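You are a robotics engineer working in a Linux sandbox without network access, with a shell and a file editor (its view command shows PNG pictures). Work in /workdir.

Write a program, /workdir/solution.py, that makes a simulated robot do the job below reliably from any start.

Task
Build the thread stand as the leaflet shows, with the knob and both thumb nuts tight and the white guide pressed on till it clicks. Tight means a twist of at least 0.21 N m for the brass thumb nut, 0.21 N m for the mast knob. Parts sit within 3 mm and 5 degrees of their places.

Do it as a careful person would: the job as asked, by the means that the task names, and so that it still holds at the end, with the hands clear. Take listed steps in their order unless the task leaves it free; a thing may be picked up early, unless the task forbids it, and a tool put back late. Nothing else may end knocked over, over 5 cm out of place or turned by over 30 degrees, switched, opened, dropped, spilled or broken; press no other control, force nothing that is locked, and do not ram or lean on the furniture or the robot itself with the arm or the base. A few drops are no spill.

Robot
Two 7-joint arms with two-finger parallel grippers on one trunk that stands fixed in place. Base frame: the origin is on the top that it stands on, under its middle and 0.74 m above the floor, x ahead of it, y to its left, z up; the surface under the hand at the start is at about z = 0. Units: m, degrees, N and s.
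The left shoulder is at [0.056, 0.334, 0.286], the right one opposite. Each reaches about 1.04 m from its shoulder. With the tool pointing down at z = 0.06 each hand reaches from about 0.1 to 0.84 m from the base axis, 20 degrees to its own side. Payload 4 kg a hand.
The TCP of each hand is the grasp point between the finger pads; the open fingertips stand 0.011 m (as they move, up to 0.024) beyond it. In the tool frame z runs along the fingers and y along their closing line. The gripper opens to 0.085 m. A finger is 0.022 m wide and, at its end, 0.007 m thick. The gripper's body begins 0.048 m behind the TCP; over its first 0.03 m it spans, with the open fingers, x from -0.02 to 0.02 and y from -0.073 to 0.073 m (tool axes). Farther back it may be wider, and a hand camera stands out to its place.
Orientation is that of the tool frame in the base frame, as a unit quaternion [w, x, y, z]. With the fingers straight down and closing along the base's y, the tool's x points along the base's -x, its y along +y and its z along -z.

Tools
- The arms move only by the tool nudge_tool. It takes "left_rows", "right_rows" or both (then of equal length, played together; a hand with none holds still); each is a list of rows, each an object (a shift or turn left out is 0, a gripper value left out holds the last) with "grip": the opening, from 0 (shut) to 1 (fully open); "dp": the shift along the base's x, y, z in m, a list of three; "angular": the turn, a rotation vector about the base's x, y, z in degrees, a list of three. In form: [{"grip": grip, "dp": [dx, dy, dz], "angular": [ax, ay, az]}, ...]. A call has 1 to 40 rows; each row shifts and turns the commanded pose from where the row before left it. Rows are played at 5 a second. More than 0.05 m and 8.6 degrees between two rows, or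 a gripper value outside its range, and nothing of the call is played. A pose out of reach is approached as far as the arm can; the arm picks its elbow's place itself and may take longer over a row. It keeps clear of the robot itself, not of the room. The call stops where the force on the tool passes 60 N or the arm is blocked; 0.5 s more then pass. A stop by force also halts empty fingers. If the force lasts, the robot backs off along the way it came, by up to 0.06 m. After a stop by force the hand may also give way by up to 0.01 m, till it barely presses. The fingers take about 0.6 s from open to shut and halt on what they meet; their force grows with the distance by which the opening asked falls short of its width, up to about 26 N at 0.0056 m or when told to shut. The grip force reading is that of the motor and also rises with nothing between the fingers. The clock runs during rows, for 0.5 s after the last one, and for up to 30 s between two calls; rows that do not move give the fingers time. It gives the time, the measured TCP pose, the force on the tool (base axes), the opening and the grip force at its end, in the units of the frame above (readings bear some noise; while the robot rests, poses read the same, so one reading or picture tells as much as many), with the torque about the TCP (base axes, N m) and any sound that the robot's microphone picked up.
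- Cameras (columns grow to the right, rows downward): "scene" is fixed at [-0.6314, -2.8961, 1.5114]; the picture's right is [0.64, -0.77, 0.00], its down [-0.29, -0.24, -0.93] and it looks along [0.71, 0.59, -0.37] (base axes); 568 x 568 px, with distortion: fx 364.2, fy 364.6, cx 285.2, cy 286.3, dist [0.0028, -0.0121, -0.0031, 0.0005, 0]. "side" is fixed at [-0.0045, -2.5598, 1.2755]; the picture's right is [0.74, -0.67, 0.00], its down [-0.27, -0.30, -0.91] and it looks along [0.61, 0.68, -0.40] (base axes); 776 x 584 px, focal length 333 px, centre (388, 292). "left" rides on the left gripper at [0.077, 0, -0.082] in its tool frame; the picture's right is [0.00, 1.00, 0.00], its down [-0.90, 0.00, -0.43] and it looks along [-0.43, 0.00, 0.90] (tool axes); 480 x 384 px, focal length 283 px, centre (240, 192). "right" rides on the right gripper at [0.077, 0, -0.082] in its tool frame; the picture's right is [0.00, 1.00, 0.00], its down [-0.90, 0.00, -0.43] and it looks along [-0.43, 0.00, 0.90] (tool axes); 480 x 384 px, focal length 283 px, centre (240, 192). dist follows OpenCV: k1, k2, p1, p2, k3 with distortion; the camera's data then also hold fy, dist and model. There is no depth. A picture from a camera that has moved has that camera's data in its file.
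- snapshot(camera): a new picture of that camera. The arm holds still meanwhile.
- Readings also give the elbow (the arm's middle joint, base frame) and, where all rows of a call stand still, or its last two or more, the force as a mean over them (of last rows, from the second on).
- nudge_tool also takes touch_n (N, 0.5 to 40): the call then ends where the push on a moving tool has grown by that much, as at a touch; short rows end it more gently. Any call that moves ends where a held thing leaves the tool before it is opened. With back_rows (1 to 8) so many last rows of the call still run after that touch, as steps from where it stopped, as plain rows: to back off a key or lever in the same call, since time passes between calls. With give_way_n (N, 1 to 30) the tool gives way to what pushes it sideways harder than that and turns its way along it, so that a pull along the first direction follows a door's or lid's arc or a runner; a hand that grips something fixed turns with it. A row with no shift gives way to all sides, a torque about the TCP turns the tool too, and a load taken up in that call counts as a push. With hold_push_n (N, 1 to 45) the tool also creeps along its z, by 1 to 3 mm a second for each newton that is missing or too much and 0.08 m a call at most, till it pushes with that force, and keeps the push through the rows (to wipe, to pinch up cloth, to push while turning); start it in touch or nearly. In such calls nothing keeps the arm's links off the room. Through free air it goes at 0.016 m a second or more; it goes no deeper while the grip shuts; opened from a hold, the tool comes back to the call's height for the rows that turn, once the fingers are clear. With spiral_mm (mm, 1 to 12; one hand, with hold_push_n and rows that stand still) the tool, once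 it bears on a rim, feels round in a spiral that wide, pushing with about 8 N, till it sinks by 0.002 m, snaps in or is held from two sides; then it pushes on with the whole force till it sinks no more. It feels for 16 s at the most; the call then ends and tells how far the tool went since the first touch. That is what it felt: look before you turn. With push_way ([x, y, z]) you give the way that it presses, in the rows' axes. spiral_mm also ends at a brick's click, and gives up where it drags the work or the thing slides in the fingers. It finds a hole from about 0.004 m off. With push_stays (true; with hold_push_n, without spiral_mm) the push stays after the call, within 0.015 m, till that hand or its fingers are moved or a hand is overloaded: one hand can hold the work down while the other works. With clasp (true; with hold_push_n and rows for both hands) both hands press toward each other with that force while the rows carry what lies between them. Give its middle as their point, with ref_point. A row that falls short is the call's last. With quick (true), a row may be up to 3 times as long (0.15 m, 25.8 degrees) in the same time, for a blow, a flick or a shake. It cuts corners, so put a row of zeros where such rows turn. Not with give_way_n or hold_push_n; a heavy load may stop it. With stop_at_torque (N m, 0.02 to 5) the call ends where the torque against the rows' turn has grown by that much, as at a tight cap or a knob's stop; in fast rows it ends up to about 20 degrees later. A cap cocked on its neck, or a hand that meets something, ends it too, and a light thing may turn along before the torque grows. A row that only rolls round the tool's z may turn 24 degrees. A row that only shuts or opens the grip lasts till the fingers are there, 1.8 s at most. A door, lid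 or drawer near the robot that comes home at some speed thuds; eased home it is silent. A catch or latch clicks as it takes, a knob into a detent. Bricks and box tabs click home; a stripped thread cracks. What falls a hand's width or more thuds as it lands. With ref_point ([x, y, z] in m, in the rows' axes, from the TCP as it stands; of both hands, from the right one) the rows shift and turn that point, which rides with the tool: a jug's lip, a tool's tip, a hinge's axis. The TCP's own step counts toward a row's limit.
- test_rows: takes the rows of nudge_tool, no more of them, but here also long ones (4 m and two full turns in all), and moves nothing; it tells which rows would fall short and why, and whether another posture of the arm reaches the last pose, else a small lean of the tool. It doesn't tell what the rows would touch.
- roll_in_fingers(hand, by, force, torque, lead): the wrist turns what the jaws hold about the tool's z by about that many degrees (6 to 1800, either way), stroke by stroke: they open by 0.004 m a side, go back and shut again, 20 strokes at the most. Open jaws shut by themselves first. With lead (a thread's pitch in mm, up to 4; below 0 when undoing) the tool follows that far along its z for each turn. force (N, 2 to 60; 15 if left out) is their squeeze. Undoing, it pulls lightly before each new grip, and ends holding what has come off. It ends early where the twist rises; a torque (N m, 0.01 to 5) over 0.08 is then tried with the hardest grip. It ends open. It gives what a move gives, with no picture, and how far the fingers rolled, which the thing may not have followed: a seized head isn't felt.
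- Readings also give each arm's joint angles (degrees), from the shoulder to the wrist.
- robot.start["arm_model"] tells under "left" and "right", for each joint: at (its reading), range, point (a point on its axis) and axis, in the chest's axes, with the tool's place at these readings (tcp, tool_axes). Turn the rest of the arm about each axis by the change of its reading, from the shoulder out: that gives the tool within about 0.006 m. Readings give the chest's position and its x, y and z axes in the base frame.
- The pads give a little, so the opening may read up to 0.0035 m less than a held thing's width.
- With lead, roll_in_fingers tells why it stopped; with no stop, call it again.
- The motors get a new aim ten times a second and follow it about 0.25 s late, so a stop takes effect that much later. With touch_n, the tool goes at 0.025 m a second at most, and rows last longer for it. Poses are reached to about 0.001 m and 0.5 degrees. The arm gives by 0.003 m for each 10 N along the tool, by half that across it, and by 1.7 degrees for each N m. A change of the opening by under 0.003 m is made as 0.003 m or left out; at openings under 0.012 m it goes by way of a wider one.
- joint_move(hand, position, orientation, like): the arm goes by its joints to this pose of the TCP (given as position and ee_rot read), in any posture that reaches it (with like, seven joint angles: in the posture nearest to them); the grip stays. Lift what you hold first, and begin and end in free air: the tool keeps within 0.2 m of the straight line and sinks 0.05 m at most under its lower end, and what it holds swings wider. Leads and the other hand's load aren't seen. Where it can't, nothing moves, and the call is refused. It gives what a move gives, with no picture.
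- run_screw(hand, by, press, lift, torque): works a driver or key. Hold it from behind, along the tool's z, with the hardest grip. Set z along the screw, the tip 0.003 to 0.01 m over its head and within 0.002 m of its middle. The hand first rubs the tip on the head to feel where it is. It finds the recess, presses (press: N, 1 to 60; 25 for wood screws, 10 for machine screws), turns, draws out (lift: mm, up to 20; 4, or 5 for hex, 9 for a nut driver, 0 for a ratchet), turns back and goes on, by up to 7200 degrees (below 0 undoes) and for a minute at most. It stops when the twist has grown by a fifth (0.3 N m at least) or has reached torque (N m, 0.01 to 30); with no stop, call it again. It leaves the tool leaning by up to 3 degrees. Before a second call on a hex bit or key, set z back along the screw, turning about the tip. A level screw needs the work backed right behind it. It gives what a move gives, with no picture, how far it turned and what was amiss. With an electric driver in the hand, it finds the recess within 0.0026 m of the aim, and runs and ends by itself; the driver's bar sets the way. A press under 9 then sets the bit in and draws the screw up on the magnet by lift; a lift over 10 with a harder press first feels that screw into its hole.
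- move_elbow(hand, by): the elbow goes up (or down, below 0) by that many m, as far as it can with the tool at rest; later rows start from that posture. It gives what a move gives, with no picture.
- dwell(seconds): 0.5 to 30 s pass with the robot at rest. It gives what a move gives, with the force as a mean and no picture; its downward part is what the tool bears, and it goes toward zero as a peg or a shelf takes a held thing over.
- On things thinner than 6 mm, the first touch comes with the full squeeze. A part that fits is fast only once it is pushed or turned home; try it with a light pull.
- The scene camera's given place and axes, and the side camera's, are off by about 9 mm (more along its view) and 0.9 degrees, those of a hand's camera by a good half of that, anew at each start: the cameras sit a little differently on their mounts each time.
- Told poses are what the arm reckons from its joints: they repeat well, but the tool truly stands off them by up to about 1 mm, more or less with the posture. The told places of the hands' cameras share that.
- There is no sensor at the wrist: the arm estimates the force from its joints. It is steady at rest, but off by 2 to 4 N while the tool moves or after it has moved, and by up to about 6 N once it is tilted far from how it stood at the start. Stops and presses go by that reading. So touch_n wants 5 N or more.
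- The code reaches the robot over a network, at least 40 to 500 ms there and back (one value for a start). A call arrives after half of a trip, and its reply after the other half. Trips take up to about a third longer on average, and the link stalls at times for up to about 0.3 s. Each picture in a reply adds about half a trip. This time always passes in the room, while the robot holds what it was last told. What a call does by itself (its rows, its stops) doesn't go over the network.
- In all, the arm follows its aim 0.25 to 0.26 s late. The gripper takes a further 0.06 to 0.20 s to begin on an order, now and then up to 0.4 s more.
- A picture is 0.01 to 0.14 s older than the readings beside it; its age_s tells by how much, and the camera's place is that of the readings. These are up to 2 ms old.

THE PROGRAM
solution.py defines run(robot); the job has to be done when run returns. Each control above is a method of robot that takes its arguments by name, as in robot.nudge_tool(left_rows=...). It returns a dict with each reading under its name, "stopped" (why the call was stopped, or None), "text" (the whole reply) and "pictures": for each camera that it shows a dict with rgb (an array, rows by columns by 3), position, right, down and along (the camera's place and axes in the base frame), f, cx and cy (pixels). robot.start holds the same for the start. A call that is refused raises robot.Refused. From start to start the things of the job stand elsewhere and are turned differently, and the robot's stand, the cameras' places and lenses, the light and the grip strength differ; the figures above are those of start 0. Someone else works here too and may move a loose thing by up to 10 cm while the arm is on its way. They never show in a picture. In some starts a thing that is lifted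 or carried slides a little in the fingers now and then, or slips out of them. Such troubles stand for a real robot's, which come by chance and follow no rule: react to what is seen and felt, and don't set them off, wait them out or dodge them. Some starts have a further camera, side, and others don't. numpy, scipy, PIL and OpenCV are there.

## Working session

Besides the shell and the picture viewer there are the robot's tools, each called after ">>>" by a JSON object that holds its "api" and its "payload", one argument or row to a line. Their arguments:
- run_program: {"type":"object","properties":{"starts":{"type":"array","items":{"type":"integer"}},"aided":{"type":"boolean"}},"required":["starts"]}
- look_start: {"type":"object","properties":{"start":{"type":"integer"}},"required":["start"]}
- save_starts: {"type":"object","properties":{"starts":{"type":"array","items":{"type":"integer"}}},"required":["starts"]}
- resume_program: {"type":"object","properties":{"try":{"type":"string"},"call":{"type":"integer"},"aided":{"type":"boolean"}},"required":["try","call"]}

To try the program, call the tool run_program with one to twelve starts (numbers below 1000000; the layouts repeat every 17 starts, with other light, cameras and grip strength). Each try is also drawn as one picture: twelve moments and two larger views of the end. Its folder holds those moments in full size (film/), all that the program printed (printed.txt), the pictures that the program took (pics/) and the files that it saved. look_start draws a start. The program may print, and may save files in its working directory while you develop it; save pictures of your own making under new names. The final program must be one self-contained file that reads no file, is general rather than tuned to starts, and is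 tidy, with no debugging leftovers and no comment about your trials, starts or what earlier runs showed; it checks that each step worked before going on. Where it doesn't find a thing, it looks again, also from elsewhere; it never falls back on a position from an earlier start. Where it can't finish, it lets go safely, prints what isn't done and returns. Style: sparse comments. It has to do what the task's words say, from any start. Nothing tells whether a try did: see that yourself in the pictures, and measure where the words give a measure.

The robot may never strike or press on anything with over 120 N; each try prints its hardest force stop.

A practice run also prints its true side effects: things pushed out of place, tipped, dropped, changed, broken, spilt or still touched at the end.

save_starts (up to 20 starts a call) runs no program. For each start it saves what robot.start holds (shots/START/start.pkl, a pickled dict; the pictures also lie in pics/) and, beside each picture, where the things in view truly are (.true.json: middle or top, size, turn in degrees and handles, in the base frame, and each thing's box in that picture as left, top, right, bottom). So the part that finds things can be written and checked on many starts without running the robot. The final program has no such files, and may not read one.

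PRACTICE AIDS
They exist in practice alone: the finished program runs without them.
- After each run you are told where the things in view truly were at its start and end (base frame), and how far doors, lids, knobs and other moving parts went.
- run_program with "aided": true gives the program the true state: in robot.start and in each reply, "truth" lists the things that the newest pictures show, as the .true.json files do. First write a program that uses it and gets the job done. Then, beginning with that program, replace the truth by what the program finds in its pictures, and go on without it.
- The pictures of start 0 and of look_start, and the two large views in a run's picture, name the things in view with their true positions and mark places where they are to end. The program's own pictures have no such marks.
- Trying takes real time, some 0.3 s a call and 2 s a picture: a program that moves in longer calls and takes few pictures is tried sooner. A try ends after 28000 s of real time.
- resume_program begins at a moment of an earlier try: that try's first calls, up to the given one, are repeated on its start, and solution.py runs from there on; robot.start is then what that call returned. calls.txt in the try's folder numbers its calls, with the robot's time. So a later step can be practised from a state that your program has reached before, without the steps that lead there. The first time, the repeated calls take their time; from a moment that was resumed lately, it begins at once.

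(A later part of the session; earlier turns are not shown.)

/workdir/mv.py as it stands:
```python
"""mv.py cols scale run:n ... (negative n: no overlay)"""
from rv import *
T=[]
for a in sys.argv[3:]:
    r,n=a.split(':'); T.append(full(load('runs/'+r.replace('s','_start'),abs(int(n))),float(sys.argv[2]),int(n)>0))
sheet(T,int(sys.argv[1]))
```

```bash
cd /workdir && sed -n 368,420p runs/018_start1/log.txt | cut -c1-230
```

```text
 true_place: [-0.4, 1.3, 0.0] 
   #268 t701.7 l27 [60.4, 34.4, 43.0] F[2.9, 3.1, 2.5] w56.5 J3,7 54,-86 e0.50 {'touch_n': 7} 
 lower: left -0.6 of 68.4, off [0.3, -0.2] 
   #269 t702.8 l1 [60.4, 34.4, 43.0] F[2.9, 3.0, 2.7] w67.3 J3,7 54,-86 e0.50  
   #270 t704.3 l4 [28.5, 43.8, 75.4] F[2.5, 1.9, -0.1] w67.3 J3,7 57,-86 e0.53  
   view 67 #271 let_go
 seat_in: 0.87 -0.0 
STEP 11 cone holder after call 271 t704.3 cpu 67
   #272 t708.3 l12 [255.3, 171.1, 128.2] F[1.1, 1.1, -1.8] w85.3 J3,7 35,-58 e0.60  
   view 68 #273 look_at
 check: True cone holder [271.3, 187.9, 7.8] t97 s0.70 
 plan: left cost 115 tilt -60 tool [16.6, 0.0, 37.6] w 32.6 to [-66.0, 32.0, 23.8] 
   #274 t716.3 l23 [261.5, 228.6, 59.0] F[2.3, 1.6, 1.2] w47.3 J3,7 -33,142 e0.58  
   view 69 #275 take
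 pinpoint: [-0.2, -0.2, -0.7] 0.5deg like 0.75 
   #276 t719.8 l12 [267.7, 200.2, 22.6] F[3.3, 1.1, 0.1] w47.3 J3,7 -38,145 e0.53 {'touch_n': 9} 
   #277 t721.6 l1 [267.7, 200.2, 22.6] F[3.2, 1.6, 0.0] w32.8 J3,7 -38,145 e0.53  
   #278 t723.1 l4 [267.5, 200.3, 52.1] F[2.4, -0.3, -0.2] w32.8 J3,7 -34,140 e0.56  
   #279 t729.1 l25 [-52.9, 41.9, 141.2] F[2.7, 0.0, -0.3] w32.8 J3,7 -6,-28 e0.58  
   view 70 #280 hover
 fit_held: [0.3, -0.1, 0.2] [0.3, 1.1, -0.3] e0.68  
 true_place: [0.1, -0.5, 0.0] 
   #281 t732.4 l25 [-48.8, 43.3, 127.4] F[3.4, 7.6, 8.4] w3.5 J3,7 -6,-25 e0.57 {'touch_n': 7} {'stopped': 'row 11 : the force on the tool changed by as much as was asked; the', 'stopped in row': "the force on the tool changed by 
!! the cone holder slipped out
   #282 t734.3 l1 [-49.4, 44.3, 127.3] F[3.7, 0.8, 0.3] w46.7 J3,7 -6,-26 e0.57  
   #283 t735.6 l3 [-30.4, 56.9, 138.7] F[3.7, 0.9, -0.7] w46.7 J3,7 -5,-27 e0.58  
   #284 t740.0 l18 [270.9, 178.9, 227.6] F[2.2, -0.2, -1.6] w85.3 J3,7 -9,54 e0.64  
   view 71 #285 look_at
   #286 t743.2 l10 [285.6, 354.5, 331.2] F[3.8, 1.9, -1.6] w85.3 J3,7 10,5 e0.68  
   #287 t746.9 r14 [-62.0, 25.7, 227.1] F[-0.6, -1.6, 0.3] w84.8 J3,7 11,-88 e0.61  
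   view 72 #288 look_at
   #289 t748.4 r1 [-66.2, 51.2, 247.2] F[-0.7, -0.6, 0.1] w84.8 J3,7 11,-92 e0.61  
   view 73 #290 look_at
   #291 t750.3 r2 [-65.0, 61.3, 172.0] F[-0.7, -1.9, 0.1] w84.8 J3,7 10,-92 e0.60  
   view 74 #292 look_at
   #293 t754.9 r15 [-477.6, -295.9, 291.4] F[-0.8, -1.0, -0.5] w84.8 J3,7 16,3 e0.70  
   #294 t758.2 l13 [270.9, 196.4, 227.1] F[2.0, 0.5, 0.3] w85.3 J3,7 30,-108 e0.64  
   view 75 #295 look_at
   #296 t762.0 l13 [285.3, 355.0, 331.3] F[1.1, 1.0, -2.6] w85.3 J3,7 10,5 e0.68  
   #297 t767.7 r24 [-62.3, 41.8, 227.6] F[-1.0, -1.8, 1.7] w84.8 J3,7 -21,76 e0.60  
   view 76 #298 look_at
   #299 t770.2 r2 [-64.7, -5.0, 175.9] F[-1.3, 0.2, 0.7] w84.8 J3,7 -19,81 e0.59  
   view 77 #300 look_at
   #301 t776.4 r24 [-421.0, 73.7, 265.4] F[-0.2, -0.8, 0.9] w84.8 J3,7 -4,-109 e0.70  
   view 78 #302 look_at
   #303 t782.1 r23 [-558.5, 326.1, 180.1] F[-2.3, -3.4, 1.6] w84.8 J3,7 -30,-155 e0.65  {'right hand out': "row 19 (row 19: the arm would meet the robot's body; short by 0.026 m and 2.0 degrees)"}
!! the right hand fell short: None
   #304 t783.1 r4 [-558.6, 325.8, 180.3] F[-2.3, -3.2, 1.6] w84.8 J3,7 -30,-155 e0.65  {'right hand out': "row 1 (row 1: the arm would meet the robot's body; short by 0.034 m and 3.0 degrees)"}
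!! the right hand fell short: None
   #305 t784.1 r5 [-558.6, 325.8, 180.3] F[-2.2, -3.2, 1.7] w84.8 J3,7 -30,-155 e0.65  {'right hand out': "row 1 (row 1: the arm would meet the robot's body; short by 0.042 m and 6.0 degrees)"}
!! the right hand fell short: None
   #306 t785.6 r22 [-561.5, 305.2, 201.4] F[-2.0, -1.1, 0.6] w84.8 J3,7 -31,-152 e0.66  {'right hand out': "row 1 (row 1: the arm would meet the robot's body; short by 0.012 m and 1.0 degrees)"}
!! the right hand fell short: None
```

```bash
cd /workdir && cat src/b_shapes.py src/f_bench.py
```

```text
# ---------------------------------------------------------------- shapes (sizes in mm)

class Turned:
    """A solid of revolution; its profile (r, z) runs from the bottom outward, up and inward."""

    def __init__(self, profile, at=(0, 0, 0)):
        self.at = np.array(at) * MM
        self.profile = V = np.array(profile, float) * MM
        step = np.roll(V, -1, 0) - V
        self.normals = unit(np.c_[step[:, 1], -step[:, 0]])
        self.z0 = V[:, 1].min() - MM
        cells = np.round((V - [0, self.z0]) * 5000).astype(np.int32)
        self.grid = np.zeros(cells.max(0)[::-1] + 6, np.uint8)
        cv2.fillPoly(self.grid, [cells], 1)
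        self.grid = cv2.erode(self.grid, np.ones((3, 3), np.uint8))

    def inside(self, P):
        P = P - self.at
        col = (np.hypot(P[..., 0], P[..., 1]) * 5000 + 0.5).astype(int)
        row = ((P[..., 2] - self.z0) * 5000 + 0.5).astype(int)
        return self.grid[row.clip(0, len(self.grid) - 1), col.clip(0, self.grid.shape[1] - 1)] > 0

    def edges(self, eye, spacing):
        """Points, tangents and the normals of the faces on either side, for rims and limbs."""
        eye = eye - self.at
        out = []
        for k, (r, z) in enumerate(self.profile):
            before, after = self.normals[k - 1], self.normals[k]
            if r > 0:
                t = np.linspace(0, 2 * np.pi, max(12, int(2 * np.pi * r / spacing)), endpoint=False)
                e = np.c_[np.cos(t), np.sin(t), 0 * t]
                out.append((r * e + z * EZ, e[:, [1, 0, 2]] * [-1, 1, 0],
                            before[0] * e + before[1] * EZ, after[0] * e + after[1] * EZ))
            r2, z2 = self.profile[(k + 1) % len(self.profile)]
            count = int(np.hypot(r2 - r, z2 - z) / spacing)
            if after[0] < 0.05 or not count:
                continue
            cosine = (after[0] * r + after[1] * (z - eye[2])) / (after[0] * np.hypot(*eye[:2]) + 1e-9)
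            for side in (-1, 1) if abs(cosine) < 1 else ():
                t = np.arctan2(eye[1], eye[0]) + side * np.arccos(cosine)
                e = np.array([np.cos(t), np.sin(t), 0])
                a, b = r * e + z * EZ, r2 * e + z2 * EZ
                P = a + (np.arange(count)[:, None] + 0.5) / count * (b - a)
                n, lean = after[0] * e + after[1] * EZ, 0.01 * unit(eye - P)
                out.append((P, np.tile(unit(b - a), (count, 1)), n + lean, n - lean))
        P, T, A, B = map(np.vstack, zip(*out))
        return P + self.at, T, A, B

    def surface(self, spacing):
        out = []
        for a, b, n in zip(self.profile, np.roll(self.profile, -1, 0), self.normals):
            count = max(1, int(round(norm(b - a) / spacing)))
            for r, z in a + np.arange(count)[:, None] / count * (b - a) if max(a[0], b[0]) > 0 else ():
                t = np.linspace(0, 2 * np.pi, max(1, int(np.ceil(2 * np.pi * r / spacing))), endpoint=False)
                out.append(np.c_[r * np.cos(t), r * np.sin(t), z + 0 * t])
        return np.vstack(out) + self.at


class Block:
    """A box from z0 to z1 with edges of radius soft; hole is the half width and depth of a square one."""

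    def __init__(self, half_x, half_y, z0, z1, hole=(0, 0), at=(0, 0), soft=0.3):
        self.mid = np.array([*at, (z0 + z1) / 2]) * MM
        self.half = np.array([half_x, half_y, (z1 - z0) / 2]) * MM
        self.hole, self.soft = np.array(hole) * MM, soft * MM

    def inside(self, P):
        Q = P - self.mid
        hollow = (abs(Q[..., :2]) < self.hole[0]).all(-1) & (Q[..., 2] > self.half[2] - self.hole[1])
        return (norm(np.maximum(abs(Q) - self.half + self.soft, 0)) < self.soft - 0.2 * MM) & ~hollow

    def edges(self, eye, spacing):
        axes, lines = np.eye(3), []
        for k, s, t in itertools.product(range(3), (-1, 1), (-1, 1)):
            a, b = s * axes[k - 1], t * axes[k - 2]
            core = (a + b) * (self.half - self.soft)
            sight = eye - self.mid - core
            out = unit(a + b if (sight @ a) * (sight @ b) > 0 else abs(sight @ b) * a + abs(sight @ a) * b)
            lines.append((core + self.soft * out, axes[k], self.half[k] - 2 * self.soft, a, b))
        for a, b in ((EX, EY), (EY, EX), (-EX, EY), (-EY, EX)) if self.hole[0] else ():
            lines.append((a * self.hole[0] + self.half[2] * EZ, b, self.hole[0], EZ, -a))
        counts = [max(1, int(2 * line[2] / spacing)) for line in lines]
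        mid, T, half, A, B = (np.repeat(column, counts, 0) for column in zip(*lines))
        along = np.concatenate([(2 * np.arange(n) + 1) / n - 1 for n in counts]) * half
        return self.mid + mid + along[:, None] * T, T, A, B

    def surface(self, spacing):
        Q = grid(*[np.linspace(-1, 1, 1 + int(np.ceil(2 * h / spacing))) for h in self.half])
        return self.mid + Q[abs(Q).max(1) > 0.999] * self.half


class Boxes:
    """Boxes given as x0, x1, y0, y1, z0, z1 and, perhaps, the radius of their edges along z."""

    def __init__(self, boxes):
        spans = np.array([box[:6] for box in boxes]).reshape(-1, 3, 2) * MM
        self.round = np.array([sum(box[6:]) for box in boxes]) * MM
        self.mid, half = spans.mean(2), np.ptp(spans, axis=2) / 2
        self.corners = self.mid[:, None] + grid((-1, 1), (-1, 1), (-1, 1)) * half[:, None]
        self.core = half - self.round[:, None] * [1, 1, 0]

    def gaps(self, P):
        x, y, z = np.maximum(abs(P.T[:, :, None] - self.mid.T[:, None]) - self.core.T[:, None], 0)
        return np.sqrt((np.maximum(np.sqrt(x * x + y * y) - self.round, 0) ** 2 + z * z).min(1))


class Shape:
    def __init__(self, *solids, spacing=3):
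        self.solids = solids
        skins = [s.surface(spacing * MM) for s in solids]
        self.skin = np.vstack(skins)
        self.spans = np.array([(P.min(0), P.max(0)) for P in skins])
        self.hull = self.skin[ConvexHull(self.skin).vertices]
        self.height = self.skin[:, 2].max()
        self.middle = (self.skin.min(0) + self.skin.max(0)) / 2
        self.radius = norm(self.skin - self.middle).max()
        self.bounds = Boxes([np.c_[self.skin.min(0), self.skin.max(0)].ravel() / MM])

    def inside(self, P):
        return np.any([s.inside(P) for s in self.solids], 0)

    def hides(self, P, eye):
        """Which of the points lie behind this shape as seen from eye."""
        way = unit(eye - P) + 1e-9
        ends = (self.spans[:, :, None] - P) / way
        firsts, lasts = ends.min(1).max(2).clip(0.8 * MM), np.minimum(ends.max(1).min(2), norm(eye - P))
        hidden = np.zeros(len(P), bool)
        for k in np.nonzero((firsts < lasts).any(1))[0]:
            hit = firsts[k] < lasts[k]
            steps = firsts[k, hit, None] + (lasts - firsts)[k, hit, None] * (np.arange(16) / 16) ** 1.6
            hidden[hit] |= self.solids[k].inside(P[hit, None] + steps[..., None] * way[hit, None]).any(1)
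        return hidden

    def outline(self, eye, spacing):
        """The edges seen from eye: points, tangents, and outward normals (zero on inner creases)."""
        P, T, A, B = map(np.vstack, zip(*[s.edges(eye, spacing) for s in self.solids]))
        front_a, front_b = ((eye - P) * A).sum(1) > 0, ((eye - P) * B).sum(1) > 0
        rim = front_a != front_b
        keep = (rim | (front_a & front_b & ((A * B).sum(1) < 0.75))) & (P[:, 2] > -MM)
        P, T, N = P[keep], T[keep], (unit(A + B) * rim[:, None])[keep]
        seen = ~self.hides(P, eye)
        return P[seen], T[seen], N[seen]


def rod(r, z0, z1, at=(0, 0, 0)):
    return Turned([(0, z0), (r, z0), (r, z1), (0, z1)], at)


def ring(inner, outer, z0, z1, at=(0, 0, 0)):
    return Turned([(inner, z0), (outer, z0), (outer, z1), (inner, z1)], at)


# ---------------------------------------------------------------- the bench

SURE = 0.5


def hunt(views, shade, half, rest, seed, spans, steps, inset):
    """Where a rectangle (posed as rest on seed) stands out most in shade; seed is shifted and turned on the bench."""
    t = np.linspace(-0.9, 0.9, 10)
    sides = [(np.c_[t, s + 0 * t, 0 * t], s * EY) for s in (-1, 1)] + [(np.c_[s + 0 * t, t, 0 * t], s * EX) for s in (-1, 1)]
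    border = rest([np.vstack([P * [*half, 0] + d * inset * out for P, out in sides]) for d in (-1, 1)])
    ticks = [np.arange(-span, span + step / 2, step) for span, step in zip(spans, steps)]
    shifts = grid(ticks[0], ticks[1], [0]) @ seed.R.T
    maps = [np.where(v.free, shade(cv2.blur(v.rgb.astype(np.float32) + 8, (3, 3))), np.nan) for v in views]
    best = (-1, seed)
    for yaw in ticks[2]:
        pose = Pose(seed.p, turn(EZ, yaw) @ seed.R)
        P = pose(border) + shifts[:, None, None]
        contrast = np.array([-np.diff(v.pick(m, v.project(P)), axis=1)[:, 0] for v, m in zip(views, maps)])
        scores = (np.nansum(contrast.clip(-1, 1), 0) / np.isfinite(contrast).sum(0).clip(1)).mean(1)
        if scores.max() > best[0]:
            best = scores.max(), pose.shifted(shifts[scores.argmax()])
    return best


def find_plate(views, seed, span):
    def green(rgb):
        return (2.5 * np.log(rgb[..., 1] / rgb[..., 0])).clip(-0.4, 0.6)
    half, rest = PLATE.half[:2], at(0, 0, 12)
    _, pose = hunt(views, green, half, rest, seed, (span, span, 90), (0.01, 0.01, 6), 0.011)
    score, pose = hunt(views, green, half, rest, pose, (0.012, 0.012, 6), (0.002, 0.002, 1), 0.005)
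    return pose if score > 0.4 else None


def find_leaflet(views, board):
    def pale(rgb):
        return 2.5 * np.log(rgb[..., 2])
    half, rest = (0.21, 0.151), Pose((0, 0.0755, 0.131 - BOARD_TOP), turn(EX, 60))
    seed = board * at(0, 160, 0)
    _, pose = hunt(views, pale, half, rest, seed, (0.2, 0.05, 8), (0.008, 0.005, 2), 0.007)
    score, pose = hunt(views, pale, half, rest, pose, (0.01, 0.008, 1.5), (0.002, 0.002, 0.5), 0.004)
    return pose * rest if score > 0.2 else None


def calibrate(arm, views, plate):
    """Finds how the camera truly sits on the hand, together with the plate's pose."""
    sigma = np.r_[[0.008] * 3, np.radians([0.8] * 3), 0.02, 0.02, 0.1]
    total = np.zeros(9)
    for reach in (14, 8, 4, 2, 1.5, 1.5):
        rows = []
        for view in views:
            P, gain, r, weight = view.match(BARE_PLATE, plate, reach)
            lens = view.camera
            rows.append((np.c_[-gain @ lens.R, -np.cross(P - lens.p, gain) @ lens.R,
                               gain[:, :2], np.cross(P - plate.p, gain)[:, 2]], r, weight))
        J, r, weight = map(np.concatenate, zip(*rows))
        x = robust_step(J, r, weight, reach / 3, total, sigma)
        total += x
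        arm.mount = arm.mount * Pose(x[:3], cv2.Rodrigues(x[3:6])[0])
        for view in views:
            view.remount()
        plate = Pose(plate.p + [*x[6:8], 0], turn(EZ, np.degrees(x[8])) @ plate.R)
    for view in views:
        view.mask_fingers()
    return plate, np.mean(abs(r - J @ x) < 0.8)


def wood_colour(views, board):
    P = board(grid(np.r_[-38:-12, 13:39] / 100, np.arange(-15, 12, 2) / 100, [0]))
    return np.median(np.vstack([v.pick(v.colour, v.project(P[v.sees(P)])) for v in views]), 0)


def likeness(kind, pose, views, others):
    """How well edges and colour bear out the pose: 1 at best."""
    total, weights = 0, 0.05
    for view in views:
        _, uv, n, share = view.outline(kind.shape, pose, others)
        if share > 0.3:
            weight = (share * 0.3 / norm(pose.p - view.camera.p)) ** 2
            total += weight * (0.7 * view.agreement(uv, n) + 0.3 * view.cover(kind, pose)[0])
            weights += weight
    return total / weights


class Bench:
    def __init__(self):
        self.board = Pose((0, 0, BOARD_TOP))
        self.base, self.rack, self.leaflet, self.stools = Thing(BASE), Thing(RACK), Thing(LEAFLET), Thing(STOOLS)
        self.parts = []

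    def things(self, *but):
        return [t for t in (self.base, self.rack, self.leaflet, self.stools, *self.parts) if t.pose and t not in but]

    def floor(self, P):
        """The height of what lies under the points: the mat, the board or the base's plate."""
        u, v, _ = np.moveaxis(self.board.local(P), -1, 0)
        plate = self.base.pose is not None and (abs(self.base.pose.local(P)[..., :2]) < PLATE.half[:2]).all(-1)
        return ((abs(u) < 0.4) & (abs(v + 0.02) < 0.14)) * BOARD_TOP + plate * 13 * MM

    def settled(self, shape, pose):
        """The pose, raised or lowered till the shape rests on what is under it."""
        P = pose(shape.skin[::3])
        return pose.up(-(P[:, 2] - self.floor(P)).min())

    def refine(self, kind, pose, views, others, leaning):
        """Fits a loose part to the views; unless it is leaning, it keeps its tilt."""
        upward = pose.R.T @ EZ
        for reach in (4, 3, 2, 1.5):
            seed = pose if leaning else pose.turned(swing(pose.R @ upward, EZ), pose(kind.shape.middle))
            pose = fit(kind.shape, self.settled(kind.shape, seed), views, (10, 10, 2 if leaning else 1),
                       (8, 8, 15) if leaning else (0.7, 0.7, 15), reaches=[reach], others=others, start=pose)
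        return pose

    def laid(self, kind, R, view, pixel):
        """The part, turned by R and at rest, with its middle at pixel."""
        height = 0.03
        for _ in range(2):
            pose = self.settled(kind.shape, Pose(view.at_height(pixel, height) - R @ kind.shape.middle, R))
            height = pose(kind.shape.middle)[2]
        return pose

    def propped(self, point, radius, others):
        """Whether a step or another thing is near enough for a part to lean on."""
        step = np.ptp(self.floor(point + radius * grid((-1, 0, 1), (-1, 0, 1), [0]) @ self.board.R.T)) > 0
        return bool(step or any(norm(other.pose(other.shape.skin[::3]) - point).min() < radius for other in others))

    def guesses(self, kind, view, spot, others):
        """The resting poses in which a part best explains the patch of its colour at spot."""
        best = []
        propped = self.propped(view.at_height(spot, BOARD_TOP + kind.shape.middle[2]), kind.shape.radius + 6 * MM, others)
        for tilt in (*kind.rests, *kind.leans * propped):
            found = []
            for R in kind.attitudes(tilt):
                pixel = spot + view.cover(kind, self.laid(kind, R, view, spot), 0.4)[1]
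                pose = self.laid(kind, R, view, pixel)
                filled = view.cover(kind, pose)[0]
                if filled > 0.25:
                    edges, shift = view.slide(kind.shape, pose, others, 0.25)
                    found.append((edges + filled, self.laid(kind, R, view, pixel + shift), tilt in kind.leans))
            found.sort(key=lambda f: -f[0])
            best += found[:1] + [f for f in found if angle(f[1].z, found[0][1].z) > 90][:1]
        return [f[1:] for f in best if f[0] > 0.6 * max(b[0] for b in best)]

    def search(self, kind, views, others):
        """Parts of this kind that the views show apart from the others, the surest first."""
        found = []
        cluster = grid((-1, 0, 1), (-1, 0, 1), [0]) * kind.width / 3
        for view in views:
            for spot in view.spots(kind, self)[:12]:
                point = view.at_height(spot, BOARD_TOP + kind.shape.middle[2])
                u, v, _ = self.board.local(point)
                known = others + [thing for thing in found if thing.score > SURE]
                if -0.56 < u < 0.49 and -0.31 < v < 0.4 and view.sees(point + cluster, known).mean() > 0.6:
                    fits = [self.judged(kind, *guess, view, views, others) for guess in self.guesses(kind, view, spot, others)]
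                    found += sorted(fits, key=lambda f: -f.score)[:1]
        return sorted(found, key=lambda f: -f.score)

    def judged(self, kind, pose, leaning, view, views, others):
        thing = Thing(kind, pose, leaning)
        near = [v for v in views if v is not view and v.sees(thing.middle[None], others)[0]]
        thing.views = [view] + sorted(near, key=lambda v: norm(v.camera.p - pose.p))[:3]
        thing.pose = self.refine(kind, pose, thing.views, others, leaning)
        core = thing.pose(0.7 * kind.shape.skin[::7] + 0.3 * kind.shape.middle)
        overlap = max(other.shape.inside(other.pose.local(core)).mean() for other in others)
        toppling = not leaning and thing.pose(kind.shape.hull)[:, 2].min() > self.floor(thing.middle) + 5 * MM
        thing.score = likeness(kind, thing.pose, thing.views, others) - 0.03 * leaning - 0.08 * toppling - 2 * overlap
        return thing

    def revisit(self, haunt, view, others):
        """What the view shows of a part at a place where it is thought to be."""
        if not haunt.racked:
            return self.judged(haunt.kind, haunt.pose, haunt.leaning, view, [], others)
        pose = fit(haunt.shape, haunt.pose, [view], (1.5, 1.5, 0.3), (0.7, 0.7, 2), others=others)
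        thing = Thing(haunt.kind, pose, racked=True)
        thing.score = likeness(haunt.kind, pose, [view], others) + 0.1
        return thing

    def examine(self, thing, view):
        """The ways in which a part may lie, given a near view of its place; the likeliest first."""
        kind, others = thing.kind, self.things(thing)
        guesses = [(thing.pose, thing.leaning)] + self.guesses(kind, view, view.project(thing.middle), others)
        fits = [self.judged(kind, *guess, view, [], others) for guess in guesses]
        best = max(fits, key=lambda f: f.score)
        if best.score > 0.35 and norm((best.middle - thing.middle)[:2]) < 5 * MM:
            fits = [self.judged(kind, f.pose, f.leaning, view, thing.views, others) for f in fits]
        return sorted(fits, key=lambda f: -f.score)
```

```bash
cd /workdir && export OMP_NUM_THREADS=1 && python3 mv.py 3 1 018s1:69 018s1:70 018s1:72 018s1:73 018s1:74 018s1:77 && sed -n 420,1000p runs/018_start1/log.txt | grep -v "fell short\|hand out\|view " | cut -c1-200 | awk 'NR<=130'
```

```text
   #414 t943.9 r18 [-336.1, -150.7, 251.6] F[-3.1, -1.3, -0.5] w84.8 J3,7 41,33 e0.68  
   #416 t947.9 r9 [-134.2, 89.1, 265.8] F[-1.5, -1.9, 1.3] w84.8 J3,7 33,3 e0.64  
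   #418 t951.3 r6 [-133.1, -148.6, 266.0] F[-0.7, -1.6, -0.5] w84.8 J3,7 35,30 e0.63  
   #420 t954.9 r7 [-96.2, 57.4, 159.3] F[-1.1, -1.0, 1.1] w84.8 J3,7 25,36 e0.61  
   #422 t959.5 r15 [-478.5, -297.1, 290.8] F[-1.3, -1.6, 0.7] w84.8 J3,7 59,8 e0.70  
   #423 t961.8 l8 [116.3, 89.8, 265.5] F[0.2, 0.0, -1.0] w85.3 J3,7 6,-50 e0.67  
   #425 t965.5 l8 [286.2, 354.6, 330.9] F[2.3, 0.9, -2.1] w85.3 J3,7 10,5 e0.68  
   #426 t969.6 r17 [-145.8, -10.6, 158.0] F[-0.7, -2.1, 0.3] w84.8 J3,7 19,71 e0.64  
   #428 t974.8 r17 [-477.4, -296.7, 291.3] F[-0.3, 0.0, 0.5] w84.8 J3,7 61,9 e0.70  
   #429 t978.7 l15 [45.9, -151.7, 260.0] F[1.5, 1.1, -1.7] w85.3 J3,7 13,-73 e0.56  
   #431 t982.5 l12 [367.2, 92.0, 266.2] F[2.7, 1.0, -3.5] w85.3 J3,7 7,-33 e0.53  
   #433 t985.8 l7 [232.0, -149.9, 238.1] F[2.0, 1.6, -0.2] w85.3 J3,7 20,-66 e0.52  
!! the cone holder is not to be found
   #435 t990.4 l13 [271.5, 178.9, 227.4] F[1.9, 1.2, -1.1] w85.3 J3,7 -11,53 e0.64  
   #437 t993.6 l10 [285.0, 355.0, 330.8] F[1.1, 1.1, 0.4] w85.3 J3,7 8,5 e0.68  
   #438 t997.2 r14 [-61.9, 25.1, 227.8] F[-0.2, -2.3, -0.1] w84.8 J3,7 54,-70 e0.57  
   #440 t998.9 r1 [-66.6, 51.0, 246.7] F[-1.4, 0.4, 1.4] w84.8 J3,7 54,-74 e0.58  
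   #442 t1000.8 r2 [-65.8, 71.5, 176.4] F[-0.5, -0.6, 0.3] w84.8 J3,7 54,-72 e0.56  
   #444 t1006.0 r15 [-476.9, -296.7, 290.9] F[-1.6, -0.3, 0.0] w84.8 J3,7 60,8 e0.70  
   #445 t1009.4 l13 [271.6, 195.7, 227.3] F[0.5, -0.3, -2.9] w85.3 J3,7 28,-108 e0.64  
   #447 t1013.1 l13 [286.0, 355.1, 331.1] F[2.7, -0.8, 0.5] w85.3 J3,7 8,5 e0.68  
   #448 t1019.5 r24 [-63.4, 42.3, 228.4] F[-0.8, -1.7, 0.3] w84.8 J3,7 16,92 e0.61  
   #450 t1021.3 r2 [-65.1, -6.7, 176.6] F[-0.4, -1.8, 1.4] w84.8 J3,7 15,97 e0.60  
   #452 t1028.5 r24 [-419.8, 74.2, 265.4] F[0.7, -2.0, 0.7] w84.8 J3,7 35,-119 e0.70  
   #454 t1034.2 r19 [-443.2, 375.9, 109.4] F[-2.3, -2.3, 1.2] w84.8 J3,7 12,-140 e0.59  
   #456 t1044.9 r35 [-487.3, 339.5, 128.8] F[-1.1, -1.7, 2.1] w84.8 J3,7 69,65 e0.51  
   #458 t1056.5 r40 [-420.8, -166.9, 265.6] F[-1.3, -0.7, 1.5] w84.8 J3,7 64,-66 e0.70  
   #460 t1060.5 r10 [-150.0, 72.9, 266.4] F[-1.3, -0.4, 0.1] w84.8 J3,7 60,-74 e0.62  
   #462 t1064.0 r6 [-149.6, -164.9, 266.1] F[-0.1, -0.5, 1.5] w84.8 J3,7 58,-48 e0.62  
   #464 t1068.1 r9 [-476.2, -296.2, 290.7] F[-1.2, -1.3, 0.0] w84.8 J3,7 62,8 e0.70  
   #465 t1072.0 l15 [-30.0, 138.7, 146.5] F[2.0, 0.0, -2.6] w85.3 J3,7 -25,42 e0.68  
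   #467 t1074.2 l5 [101.0, 73.5, 266.0] F[1.6, -0.2, -0.7] w85.3 J3,7 -16,29 e0.67  
   #469 t1078.0 l12 [285.9, 355.1, 330.9] F[1.8, -0.7, -2.2] w85.3 J3,7 7,4 e0.68  
   #470 t1083.1 r18 [-108.5, 15.6, 169.5] F[-1.2, -2.1, 1.1] w84.8 J3,7 20,68 e0.62  
   #472 t1088.3 r18 [-478.0, -297.0, 290.3] F[-0.4, -0.8, 0.4] w84.8 J3,7 61,9 e0.70  
   #473 t1092.6 l14 [99.7, -97.1, 261.0] F[2.0, -0.3, -0.7] w85.3 J3,7 -16,26 e0.63  
   #475 t1096.2 l8 [349.3, 73.3, 266.2] F[1.6, 0.0, -1.9] w85.3 J3,7 -10,51 e0.53  
   #477 t1098.9 l4 [350.1, -31.3, 237.6] F[2.6, -1.0, -0.9] w85.3 J3,7 -23,56 e0.56  
   #479 t1102.5 l11 [285.2, 355.7, 330.6] F[1.1, 0.4, -1.5] w85.3 J3,7 3,3 e0.68  
   #480 t1107.3 r19 [-420.7, 106.4, 265.6] F[1.5, -1.6, 0.0] w84.8 J3,7 15,60 e0.70  
   #482 t1110.4 r6 [-419.8, -132.5, 265.5] F[-1.4, -1.5, -0.5] w84.8 J3,7 49,108 e0.70  
   #484 t1114.3 r10 [-150.5, 105.2, 265.5] F[-0.1, -2.4, -0.1] w84.8 J3,7 43,94 e0.64  
   #486 t1120.9 r22 [-477.7, -296.2, 291.4] F[0.7, 0.6, 0.5] w84.8 J3,7 97,32 e0.67  
   #487 t1125.8 l17 [-31.4, -8.5, 160.2] F[1.3, 1.0, -0.4] w85.3 J3,7 -30,45 e0.63  
   #489 t1131.4 l17 [285.8, 353.9, 330.3] F[0.3, -1.6, -1.0] w85.3 J3,7 2,3 e0.68  
   #490 t1136.7 r22 [-149.5, -134.1, 265.2] F[0.3, -2.4, 1.3] w84.8 J3,7 40,121 e0.64  
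   #492 t1142.2 r22 [-477.3, -296.3, 290.8] F[-0.1, -1.2, -0.7] w84.8 J3,7 97,31 e0.67  
   #493 t1146.6 l14 [99.5, 106.6, 265.6] F[0.3, -0.4, -1.9] w85.3 J3,7 13,-138 e0.68  
 seek: cone holder [-67.0, 31.1, 116.0] t1 s0.57 (11s)
   #495 t1150.8 l14 [285.6, 355.2, 331.2] F[1.0, 0.3, -1.3] w85.3 J3,7 2,3 e0.68  
   #496 t1155.9 r18 [-79.3, 10.8, 234.5] F[-0.2, -1.3, -0.1] w84.8 J3,7 46,78 e0.60  
 check: True cone holder [-67.6, 31.3, 116.0] t1 s0.57 
 plan: right cost 14 tilt 0 tool [0.0, 0.0, 66.3] w 20.6 to [-66.0, 32.0, 23.8] 
   #498 t1157.9 r1 [-69.0, 31.3, 200.3] F[-0.5, -1.6, 0.6] w34.5 J3,7 46,72 e0.58  
 pinpoint: [0.4, -0.4, -0.0] 0.7deg like 0.49 
   #500 t1161.4 r12 [-68.6, 31.3, 155.4] F[-1.7, -1.8, 2.5] w34.5 J3,7 45,73 e0.57 {'touch_n': 9} 
   #501 t1162.7 r1 [-68.6, 31.2, 155.3] F[-2.9, -1.6, 2.7] w0.0 J3,7 45,73 e0.56  
   #502 t1164.0 r1 [-68.6, 31.2, 155.3] F[-2.6, -1.4, 2.7] w34.8 J3,7 45,73 e0.56  
   #503 t1166.3 r4 [-68.3, 32.8, 200.4] F[-2.0, -3.0, 0.1] w34.8 J3,7 45,71 e0.58  
!! the grip on the cone holder is amiss
   #504 t1171.1 r20 [-68.5, 22.6, 228.3] F[-0.4, -0.4, -0.6] w85.3 J3,7 76,-62 e0.53  
   #506 t1172.7 r1 [-67.8, 50.5, 247.3] F[-0.3, -2.9, -0.8] w85.3 J3,7 76,-65 e0.53  
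   #508 t1174.5 r2 [-63.8, 72.2, 175.2] F[-0.5, -1.1, 1.7] w85.3 J3,7 74,-64 e0.50  
   #510 t1176.5 r2 [-66.5, 23.7, 227.8] F[-0.4, -0.4, -0.7] w85.3 J3,7 74,-62 e0.53  
   #512 t1182.8 r25 [-67.9, 39.1, 228.2] F[-1.1, -1.3, 0.2] w85.3 J3,7 40,102 e0.59  
   #514 t1185.5 r3 [-74.5, -32.4, 159.8] F[-0.4, -1.6, 1.0] w85.3 J3,7 38,112 e0.58  
   #516 t1188.5 r3 [-66.0, 40.3, 227.2] F[-0.2, -1.6, 0.2] w85.3 J3,7 38,102 e0.59  
   #518 t1190.3 r2 [-62.2, -4.3, 174.5] F[0.1, -1.5, -0.4] w85.3 J3,7 38,108 e0.58  
   #520 t1196.6 r24 [-419.8, 73.9, 265.3] F[0.1, -1.3, 0.2] w85.3 J3,7 129,-49 e0.60  
   #526 t1210.0 r18 [-477.5, -295.8, 291.6] F[-2.2, -1.7, -1.7] w85.3 J3,7 142,1 e0.71  
   #527 t1219.8 l39 [-394.2, 345.8, 137.9] F[2.5, -0.8, 0.6] w85.3 J3,7 -57,60 e0.70  
   #529 t1231.4 l38 [285.3, 355.4, 330.7] F[1.2, -0.9, -0.3] w85.3 J3,7 15,7 e0.68  
   #533 t1248.1 r26 [-477.9, -296.7, 291.1] F[-0.6, -0.6, -0.4] w85.3 J3,7 82,17 e0.70  
!! no free way for the left hand
!! no free way for the left hand
!! no free way for the left hand
   #534 t1263.6 r4 [-420.2, -166.0, 265.2] F[-0.3, -2.3, 0.8] w85.3 J3,7 115,-18 e0.67  
   #536 t1266.9 r10 [-150.4, 73.6, 266.0] F[-1.3, -1.9, 0.7] w85.3 J3,7 86,-60 e0.57  
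   #538 t1270.4 r6 [-149.8, -165.7, 266.4] F[-1.0, -1.1, 0.7] w85.3 J3,7 80,-37 e0.57  
   #540 t1274.5 r9 [-476.8, -296.2, 292.2] F[0.0, -0.2, 0.3] w85.3 J3,7 89,23 e0.69  
   #541 t1277.8 l12 [99.8, 73.2, 266.0] F[2.1, 0.7, -2.1] w85.3 J3,7 -8,32 e0.67  
   #543 t1281.7 l12 [285.7, 355.2, 331.4] F[2.5, 0.4, -1.7] w85.3 J3,7 14,7 e0.67  
   #544 t1286.8 r18 [-108.8, 15.6, 170.5] F[-1.1, -1.1, 1.3] w85.3 J3,7 37,76 e0.61  
   #546 t1292.0 r18 [-477.6, -296.7, 291.3] F[-0.5, -0.2, 1.5] w85.3 J3,7 89,23 e0.69  
   #547 t1295.5 l14 [99.9, -97.0, 260.3] F[2.9, 0.3, -0.8] w85.3 J3,7 -10,28 e0.63  
   #549 t1299.0 l8 [350.2, 73.2, 265.4] F[0.9, 0.0, -3.4] w85.3 J3,7 -5,53 e0.53  
   #551 t1301.8 l4 [350.1, -31.1, 237.7] F[3.3, 0.1, 0.6] w85.3 J3,7 -18,58 e0.56  
   #553 t1305.1 l11 [285.0, 355.0, 330.8] F[2.5, -0.3, -2.4] w85.3 J3,7 8,5 e0.68  
   #554 t1309.7 r19 [-420.7, 106.1, 266.6] F[-0.5, -2.0, 1.9] w85.3 J3,7 123,105 e0.65  
   #556 t1312.0 r6 [-420.4, -134.5, 266.6] F[-1.8, -0.1, -0.5] w85.3 J3,7 140,135 e0.70  
   #558 t1316.2 r10 [-149.8, 106.4, 265.9] F[0.5, -2.7, 1.5] w85.3 J3,7 71,108 e0.60  
   #560 t1322.7 r22 [-477.5, -296.0, 291.4] F[0.2, -2.0, 1.4] w85.3 J3,7 112,53 e0.60  
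   #561 t1327.6 l17 [-31.2, -9.0, 158.9] F[0.1, 0.6, -2.3] w85.3 J3,7 -25,48 e0.63  
   #563 t1333.2 l17 [285.3, 354.2, 330.7] F[2.5, -0.6, -1.2] w85.3 J3,7 9,5 e0.68  
   #564 t1339.2 r22 [-150.0, -134.3, 265.7] F[-1.8, -2.1, 2.1] w85.3 J3,7 62,131 e0.61  
   #566 t1345.5 r22 [-477.2, -296.0, 291.5] F[-0.5, -1.2, 0.3] w85.3 J3,7 111,52 e0.60  
   #567 t1349.8 l14 [100.0, 105.9, 266.1] F[0.7, -0.3, -1.4] w85.3 J3,7 22,-134 e0.68  
 seek: cone holder [-67.5, 30.7, 116.0] t1 s0.60 (28s)
   #569 t1354.0 l14 [286.3, 356.0, 330.9] F[-2.8, 1.9, -2.2] w85.3 J3,7 9,5 e0.68  
   #570 t1358.5 r18 [-78.6, 10.5, 233.9] F[-0.1, -1.5, 0.6] w85.3 J3,7 72,89 e0.55  
 check: True cone holder [-67.5, 31.1, 116.0] t1 s0.60 
 plan: right cost 17 tilt 0 tool [0.0, 0.0, 68.8] w 20.6 to [-66.0, 32.0, 23.8] 
   #572 t1360.6 r1 [-67.7, 32.4, 202.8] F[-1.5, -1.7, 0.8] w34.8 J3,7 71,82 e0.53  
 pinpoint: [-0.1, -0.8, -0.3] 0.9deg like 0.49 
   #574 t1364.1 r12 [-67.8, 31.4, 158.2] F[0.1, -1.3, 2.3] w34.8 J3,7 70,84 e0.51 {'touch_n': 9} 
   #575 t1365.4 r1 [-68.0, 31.4, 158.1] F[-0.1, -1.3, 2.3] w0.0 J3,7 70,84 e0.51  
   #576 t1366.7 r1 [-68.0, 31.4, 158.1] F[0.0, -1.2, 2.4] w34.8 J3,7 70,84 e0.51  
   #577 t1368.0 r3 [-67.8, 31.8, 203.6] F[-0.8, -1.5, -0.9] w34.8 J3,7 71,82 e0.53  
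!! the grip on the cone holder is amiss
   #578 t1372.9 r20 [-67.7, 21.5, 228.6] F[-0.4, -1.9, 0.6] w85.3 J3,7 89,-57 e0.49  
   #580 t1374.6 r1 [-68.3, 49.6, 247.1] F[-0.5, -1.2, -0.8] w85.3 J3,7 88,-61 e0.50  
   #582 t1376.4 r2 [-63.8, 71.7, 175.8] F[-2.6, -1.0, 2.1] w85.3 J3,7 86,-60 e0.47  
   #584 t1378.5 r2 [-66.1, 23.2, 227.8] F[-1.1, -2.0, 0.2] w85.3 J3,7 86,-58 e0.50  
   #586 t1385.0 r25 [-67.2, 39.5, 228.2] F[-0.4, -1.8, 0.6] w85.3 J3,7 56,109 e0.57  
   #588 t1386.9 r3 [-74.0, -31.6, 158.8] F[-1.7, -0.8, 0.6] w85.3 J3,7 54,120 e0.55  
   #590 t1389.1 r3 [-65.9, 40.6, 228.2] F[-1.2, -0.8, -0.5] w85.3 J3,7 57,109 e0.57  
   #592 t1395.3 r24 [-420.0, 73.8, 265.6] F[-0.8, -1.3, 0.2] w85.3 J3,7 132,-39 e0.56  
   #597 t1404.8 r14 [-477.3, -297.3, 290.7] F[-0.8, 0.2, 0.1] w85.3 J3,7 114,-5 e0.70  
!! no free way for the left hand
!! no free way for the left hand
!! no free way for the left hand
   #607 t1445.9 r7 [-421.2, -234.9, 251.8] F[-1.5, -0.7, 0.3] w85.3 J3,7 81,-1 e0.65  
   #609 t1450.1 r11 [-150.0, 72.9, 265.8] F[-1.1, -1.6, 0.3] w85.3 J3,7 86,-60 e0.56  
   #611 t1452.6 r4 [-51.1, 46.0, 174.4] F[-1.8, -1.6, 2.1] w85.3 J3,7 76,-62 e0.49  
   #613 t1455.5 r7 [-150.1, -166.6, 265.9] F[-1.0, -0.6, 0.5] w85.3 J3,7 81,-36 e0.57  
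   #615 t1458.9 r9 [-478.6, -296.6, 290.3] F[-0.6, -0.6, 0.5] w85.3 J3,7 91,24 e0.69  
   #616 t1462.7 l15 [-35.6, 135.6, 146.9] F[1.7, 2.4, -1.8] w85.3 J3,7 -22,43 e0.68  
   #618 t1464.8 l5 [100.4, 73.8, 265.4] F[0.7, 0.2, -2.4] w85.3 J3,7 -14,31 e0.67  
   #620 t1468.7 l12 [285.5, 354.7, 330.8] F[2.0, -0.2, -1.5] w85.3 J3,7 10,5 e0.68  
   #621 t1473.1 r18 [-129.8, 11.4, 157.1] F[-0.9, -1.5, 1.0] w85.3 J3,7 38,79 e0.62  
```

View /workdir/v.png

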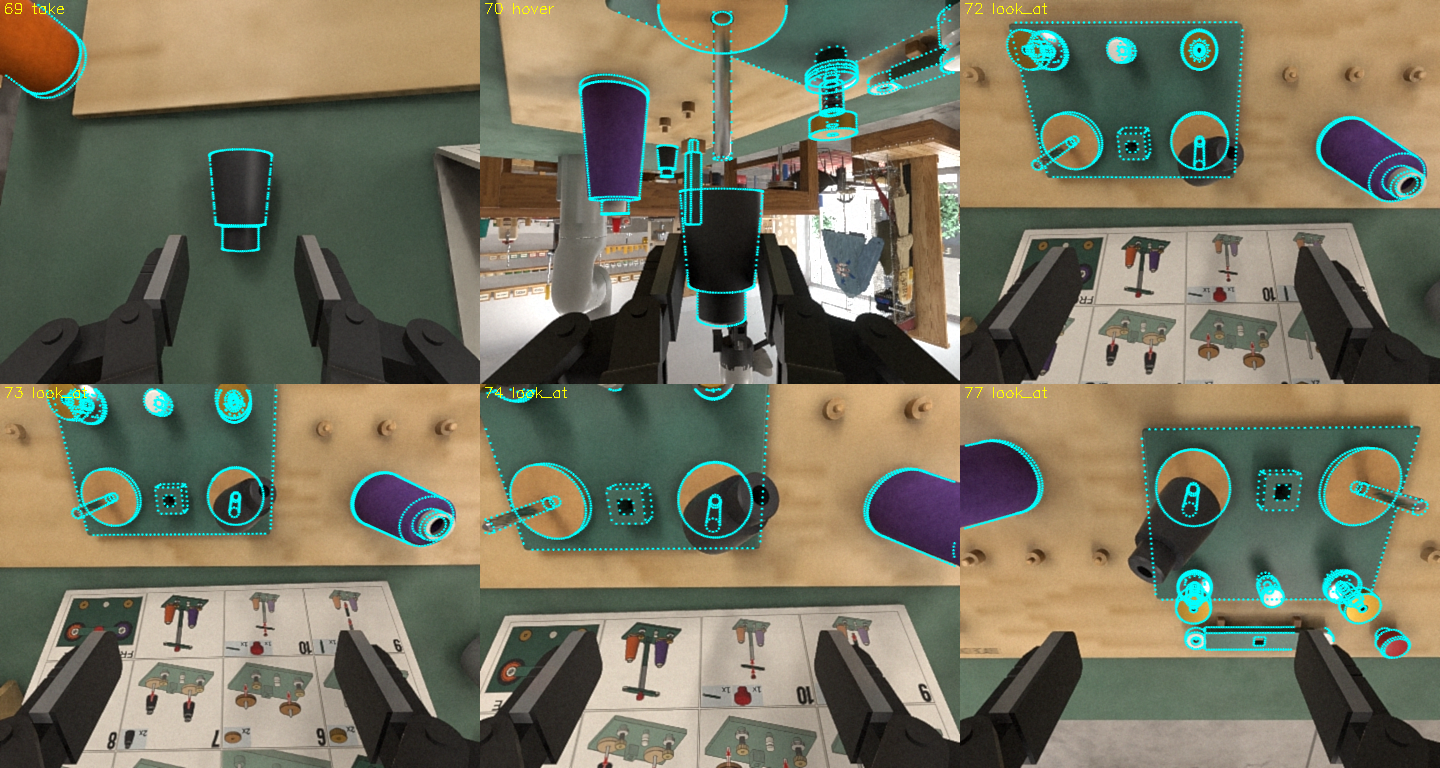

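```bash
cd /workdir && grep -n "STEP 12" runs/018_start1/log.txt; sed -n 935,1000p runs/018_start1/log.txt | grep -v "view " | cut -c1-210 | tail -48
```

```text
998:STEP 12 cone holder after call 712 t1661.9 cpu 207
 true_place: [0.9, -0.3, 0.0] 
   #678 t1592.1 r26 [-65.6, 31.9, 132.0] F[-1.2, -1.5, 2.2] w30.0 J3,7 52,97 e0.54 {'touch_n': 7} {'stopped': 'row 9 (: the force on the tool changed by as much as was asked; the', 'stopped in row': "the force 
 lower: left 65.5 of 64.7, off [-0.4, 0.5] 
   #679 t1598.9 r8 [-67.3, 32.9, 132.3] F[-1.3, -1.3, 2.5] w30.0 J3,7 51,97 e0.55 {'hold_push_n': 10, 'spiral_mm': 4} {'stopped': 'row 8 (: it sank and bears again, or is held from two sides; the co', 'the righ
   #680 t1600.2 r3 [-67.6, 33.0, 145.2] F[-1.7, -0.6, -0.8] w30.0 J3,7 51,96 e0.56  
   #681 t1601.2 r1 [-66.3, 31.2, 145.0] F[-1.5, -0.3, 0.4] w30.0 J3,7 50,96 e0.55  
 fit_held: [-0.1, -0.1, 0.0] [-0.2, -0.1, 0.0] e0.15  
 true_place: [0.7, -0.1, 0.0] 
   #683 t1604.1 r26 [-65.3, 32.1, 132.2] F[-0.6, -1.6, 1.3] w30.0 J3,7 49,96 e0.55 {'touch_n': 7} {'stopped': 'row 9 (: the force on the tool changed by as much as was asked; the', 'stopped in row': "the force 
 lower: left 65.7 of 64.7, off [-0.1, 0.5] 
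   #684 t1620.1 r8 [-64.3, 43.1, 124.1] F[-1.2, -0.7, 2.8] w29.5 J3,7 46,96 e0.55 {'hold_push_n': 10, 'spiral_mm': 4} {'stopped': 'row 8 (: it sank and bears again, or is held from two sides; the co', 'the righ
   #685 t1621.8 r5 [-64.8, 42.8, 145.3] F[-0.6, -0.2, -0.4] w29.5 J3,7 46,95 e0.56  
   #686 t1622.8 r1 [-65.9, 31.3, 145.2] F[-1.2, -0.7, 0.3] w29.5 J3,7 44,103 e0.56  
 fit_held: [-2.0, 0.0, -2.6] [-0.4, -1.9, -0.0] e0.36  
   #688 t1624.3 r1 [-65.7, 33.9, 142.8] F[-0.7, -0.8, 0.9] w29.5 J3,7 43,104 e0.56  
 fit_held: [-0.6, 0.0, 0.2] [-0.4, 0.1, -0.0] e0.33  
 true_place: [0.6, -0.2, 0.0] 
   #690 t1626.2 r25 [-65.3, 34.6, 141.6] F[-0.4, -1.8, 1.3] w29.5 J3,7 44,104 e0.56 {'touch_n': 7} {'stopped': 'row 4 (: the force on the tool changed by as much as was asked; the', 'stopped in row': "the force
 lower: left 75.0 of 62.2, off [-0.1, 0.4] 
   #691 t1629.9 r8 [-64.4, 35.9, 132.8] F[-2.2, -1.1, 2.0] w29.5 J3,7 43,104 e0.55 {'hold_push_n': 10, 'spiral_mm': 4} {'stopped': 'row 8 (: it sank and bears again, or is held from two sides; the co', 'the rig
   #692 t1631.3 r3 [-64.5, 35.3, 142.8] F[-2.1, -0.4, 1.5] w29.5 J3,7 43,103 e0.56  
!! the cone holder does not go on
   #693 t1632.4 r2 [-64.6, 35.5, 162.7] F[-1.6, -1.6, 0.3] w29.5 J3,7 43,102 e0.56  
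   #694 t1635.1 r7 [-160.7, -117.2, 63.3] F[-0.4, -2.5, 1.0] w29.5 J3,7 38,137 e0.58  
 fit_held: [-0.1, -0.2, 0.1] [-0.4, 0.6, 0.0] e0.17  
   #696 t1637.2 r8 [-160.2, -117.0, 58.1] F[-0.3, -0.9, 1.4] w29.5 J3,7 38,136 e0.58 {'touch_n': 7} {'stopped': 'row 5 (: the force on the tool changed by as much as was asked; the', 'stopped in row': "the forc
 lower: left 17.7 of 0.0, off [-0.2, 0.5] 
   #697 t1638.3 r1 [-160.2, -117.9, 58.1] F[-0.8, -0.4, 1.2] w42.5 J3,7 38,136 e0.57  
   #698 t1639.8 r4 [-158.7, -117.7, 114.4] F[-2.0, -1.5, 0.6] w42.5 J3,7 41,133 e0.60  
 check: True cone holder [-160.1, -119.6, 27.4] t0 s0.74 
   #700 t1641.8 r1 [-160.1, -143.0, 145.9] F[-1.4, -0.5, 2.2] w84.8 J3,7 43,130 e0.61  
 check: True cone holder [-160.2, -119.6, 27.5] t0 s0.75 
 plan: right cost 24 tilt 0 tool [0.0, 0.0, 41.6] w 32.9 to [-66.0, 32.0, 23.8] 
   #702 t1644.0 r2 [-159.9, -119.7, 97.5] F[-0.7, -2.6, 2.7] w46.7 J3,7 43,126 e0.59  
 pinpoint: [-0.1, -0.1, -0.2] 0.1deg like 0.72 
   #704 t1647.5 r12 [-160.6, -119.6, 41.8] F[-1.0, -2.3, 2.3] w46.7 J3,7 39,129 e0.57 {'touch_n': 9} 
   #705 t1648.6 r1 [-160.5, -119.4, 42.4] F[-0.6, -1.9, 2.2] w33.3 J3,7 39,129 e0.57  
   #706 t1650.1 r4 [-160.6, -119.5, 72.9] F[-1.0, -1.6, -0.7] w33.3 J3,7 40,127 e0.58  
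   #707 t1652.5 r7 [-66.5, 32.3, 145.6] F[-0.9, -2.0, 0.4] w33.3 J3,7 39,121 e0.57  
 fit_held: [-0.2, 0.1, -0.3] [0.1, 0.1, -0.0] e0.65  
 true_place: [0.3, -0.8, 0.0] 
   #709 t1658.9 r26 [-65.6, 31.5, 66.8] F[-4.1, 2.2, 3.5] w32.8 J3,7 36,124 e0.54 {'touch_n': 7} 
 lower: left 0.7 of 64.7, off [0.3, 0.1] 
   #710 t1660.4 r1 [-65.9, 30.7, 66.0] F[-1.9, -1.6, 0.8] w41.5 J3,7 36,124 e0.54  
   #711 t1661.9 r4 [-65.6, 31.3, 122.5] F[-1.9, -1.0, -1.0] w41.5 J3,7 38,122 e0.56  
 seat_in: 0.72 1.4 
STEP 12 cone holder after call 712 t1661.9 cpu 207
   #713 t1666.1 r13 [-433.4, -131.4, 137.5] F[-0.8, -1.7, 2.6] w85.3 J3,7 49,164 e0.70  
```

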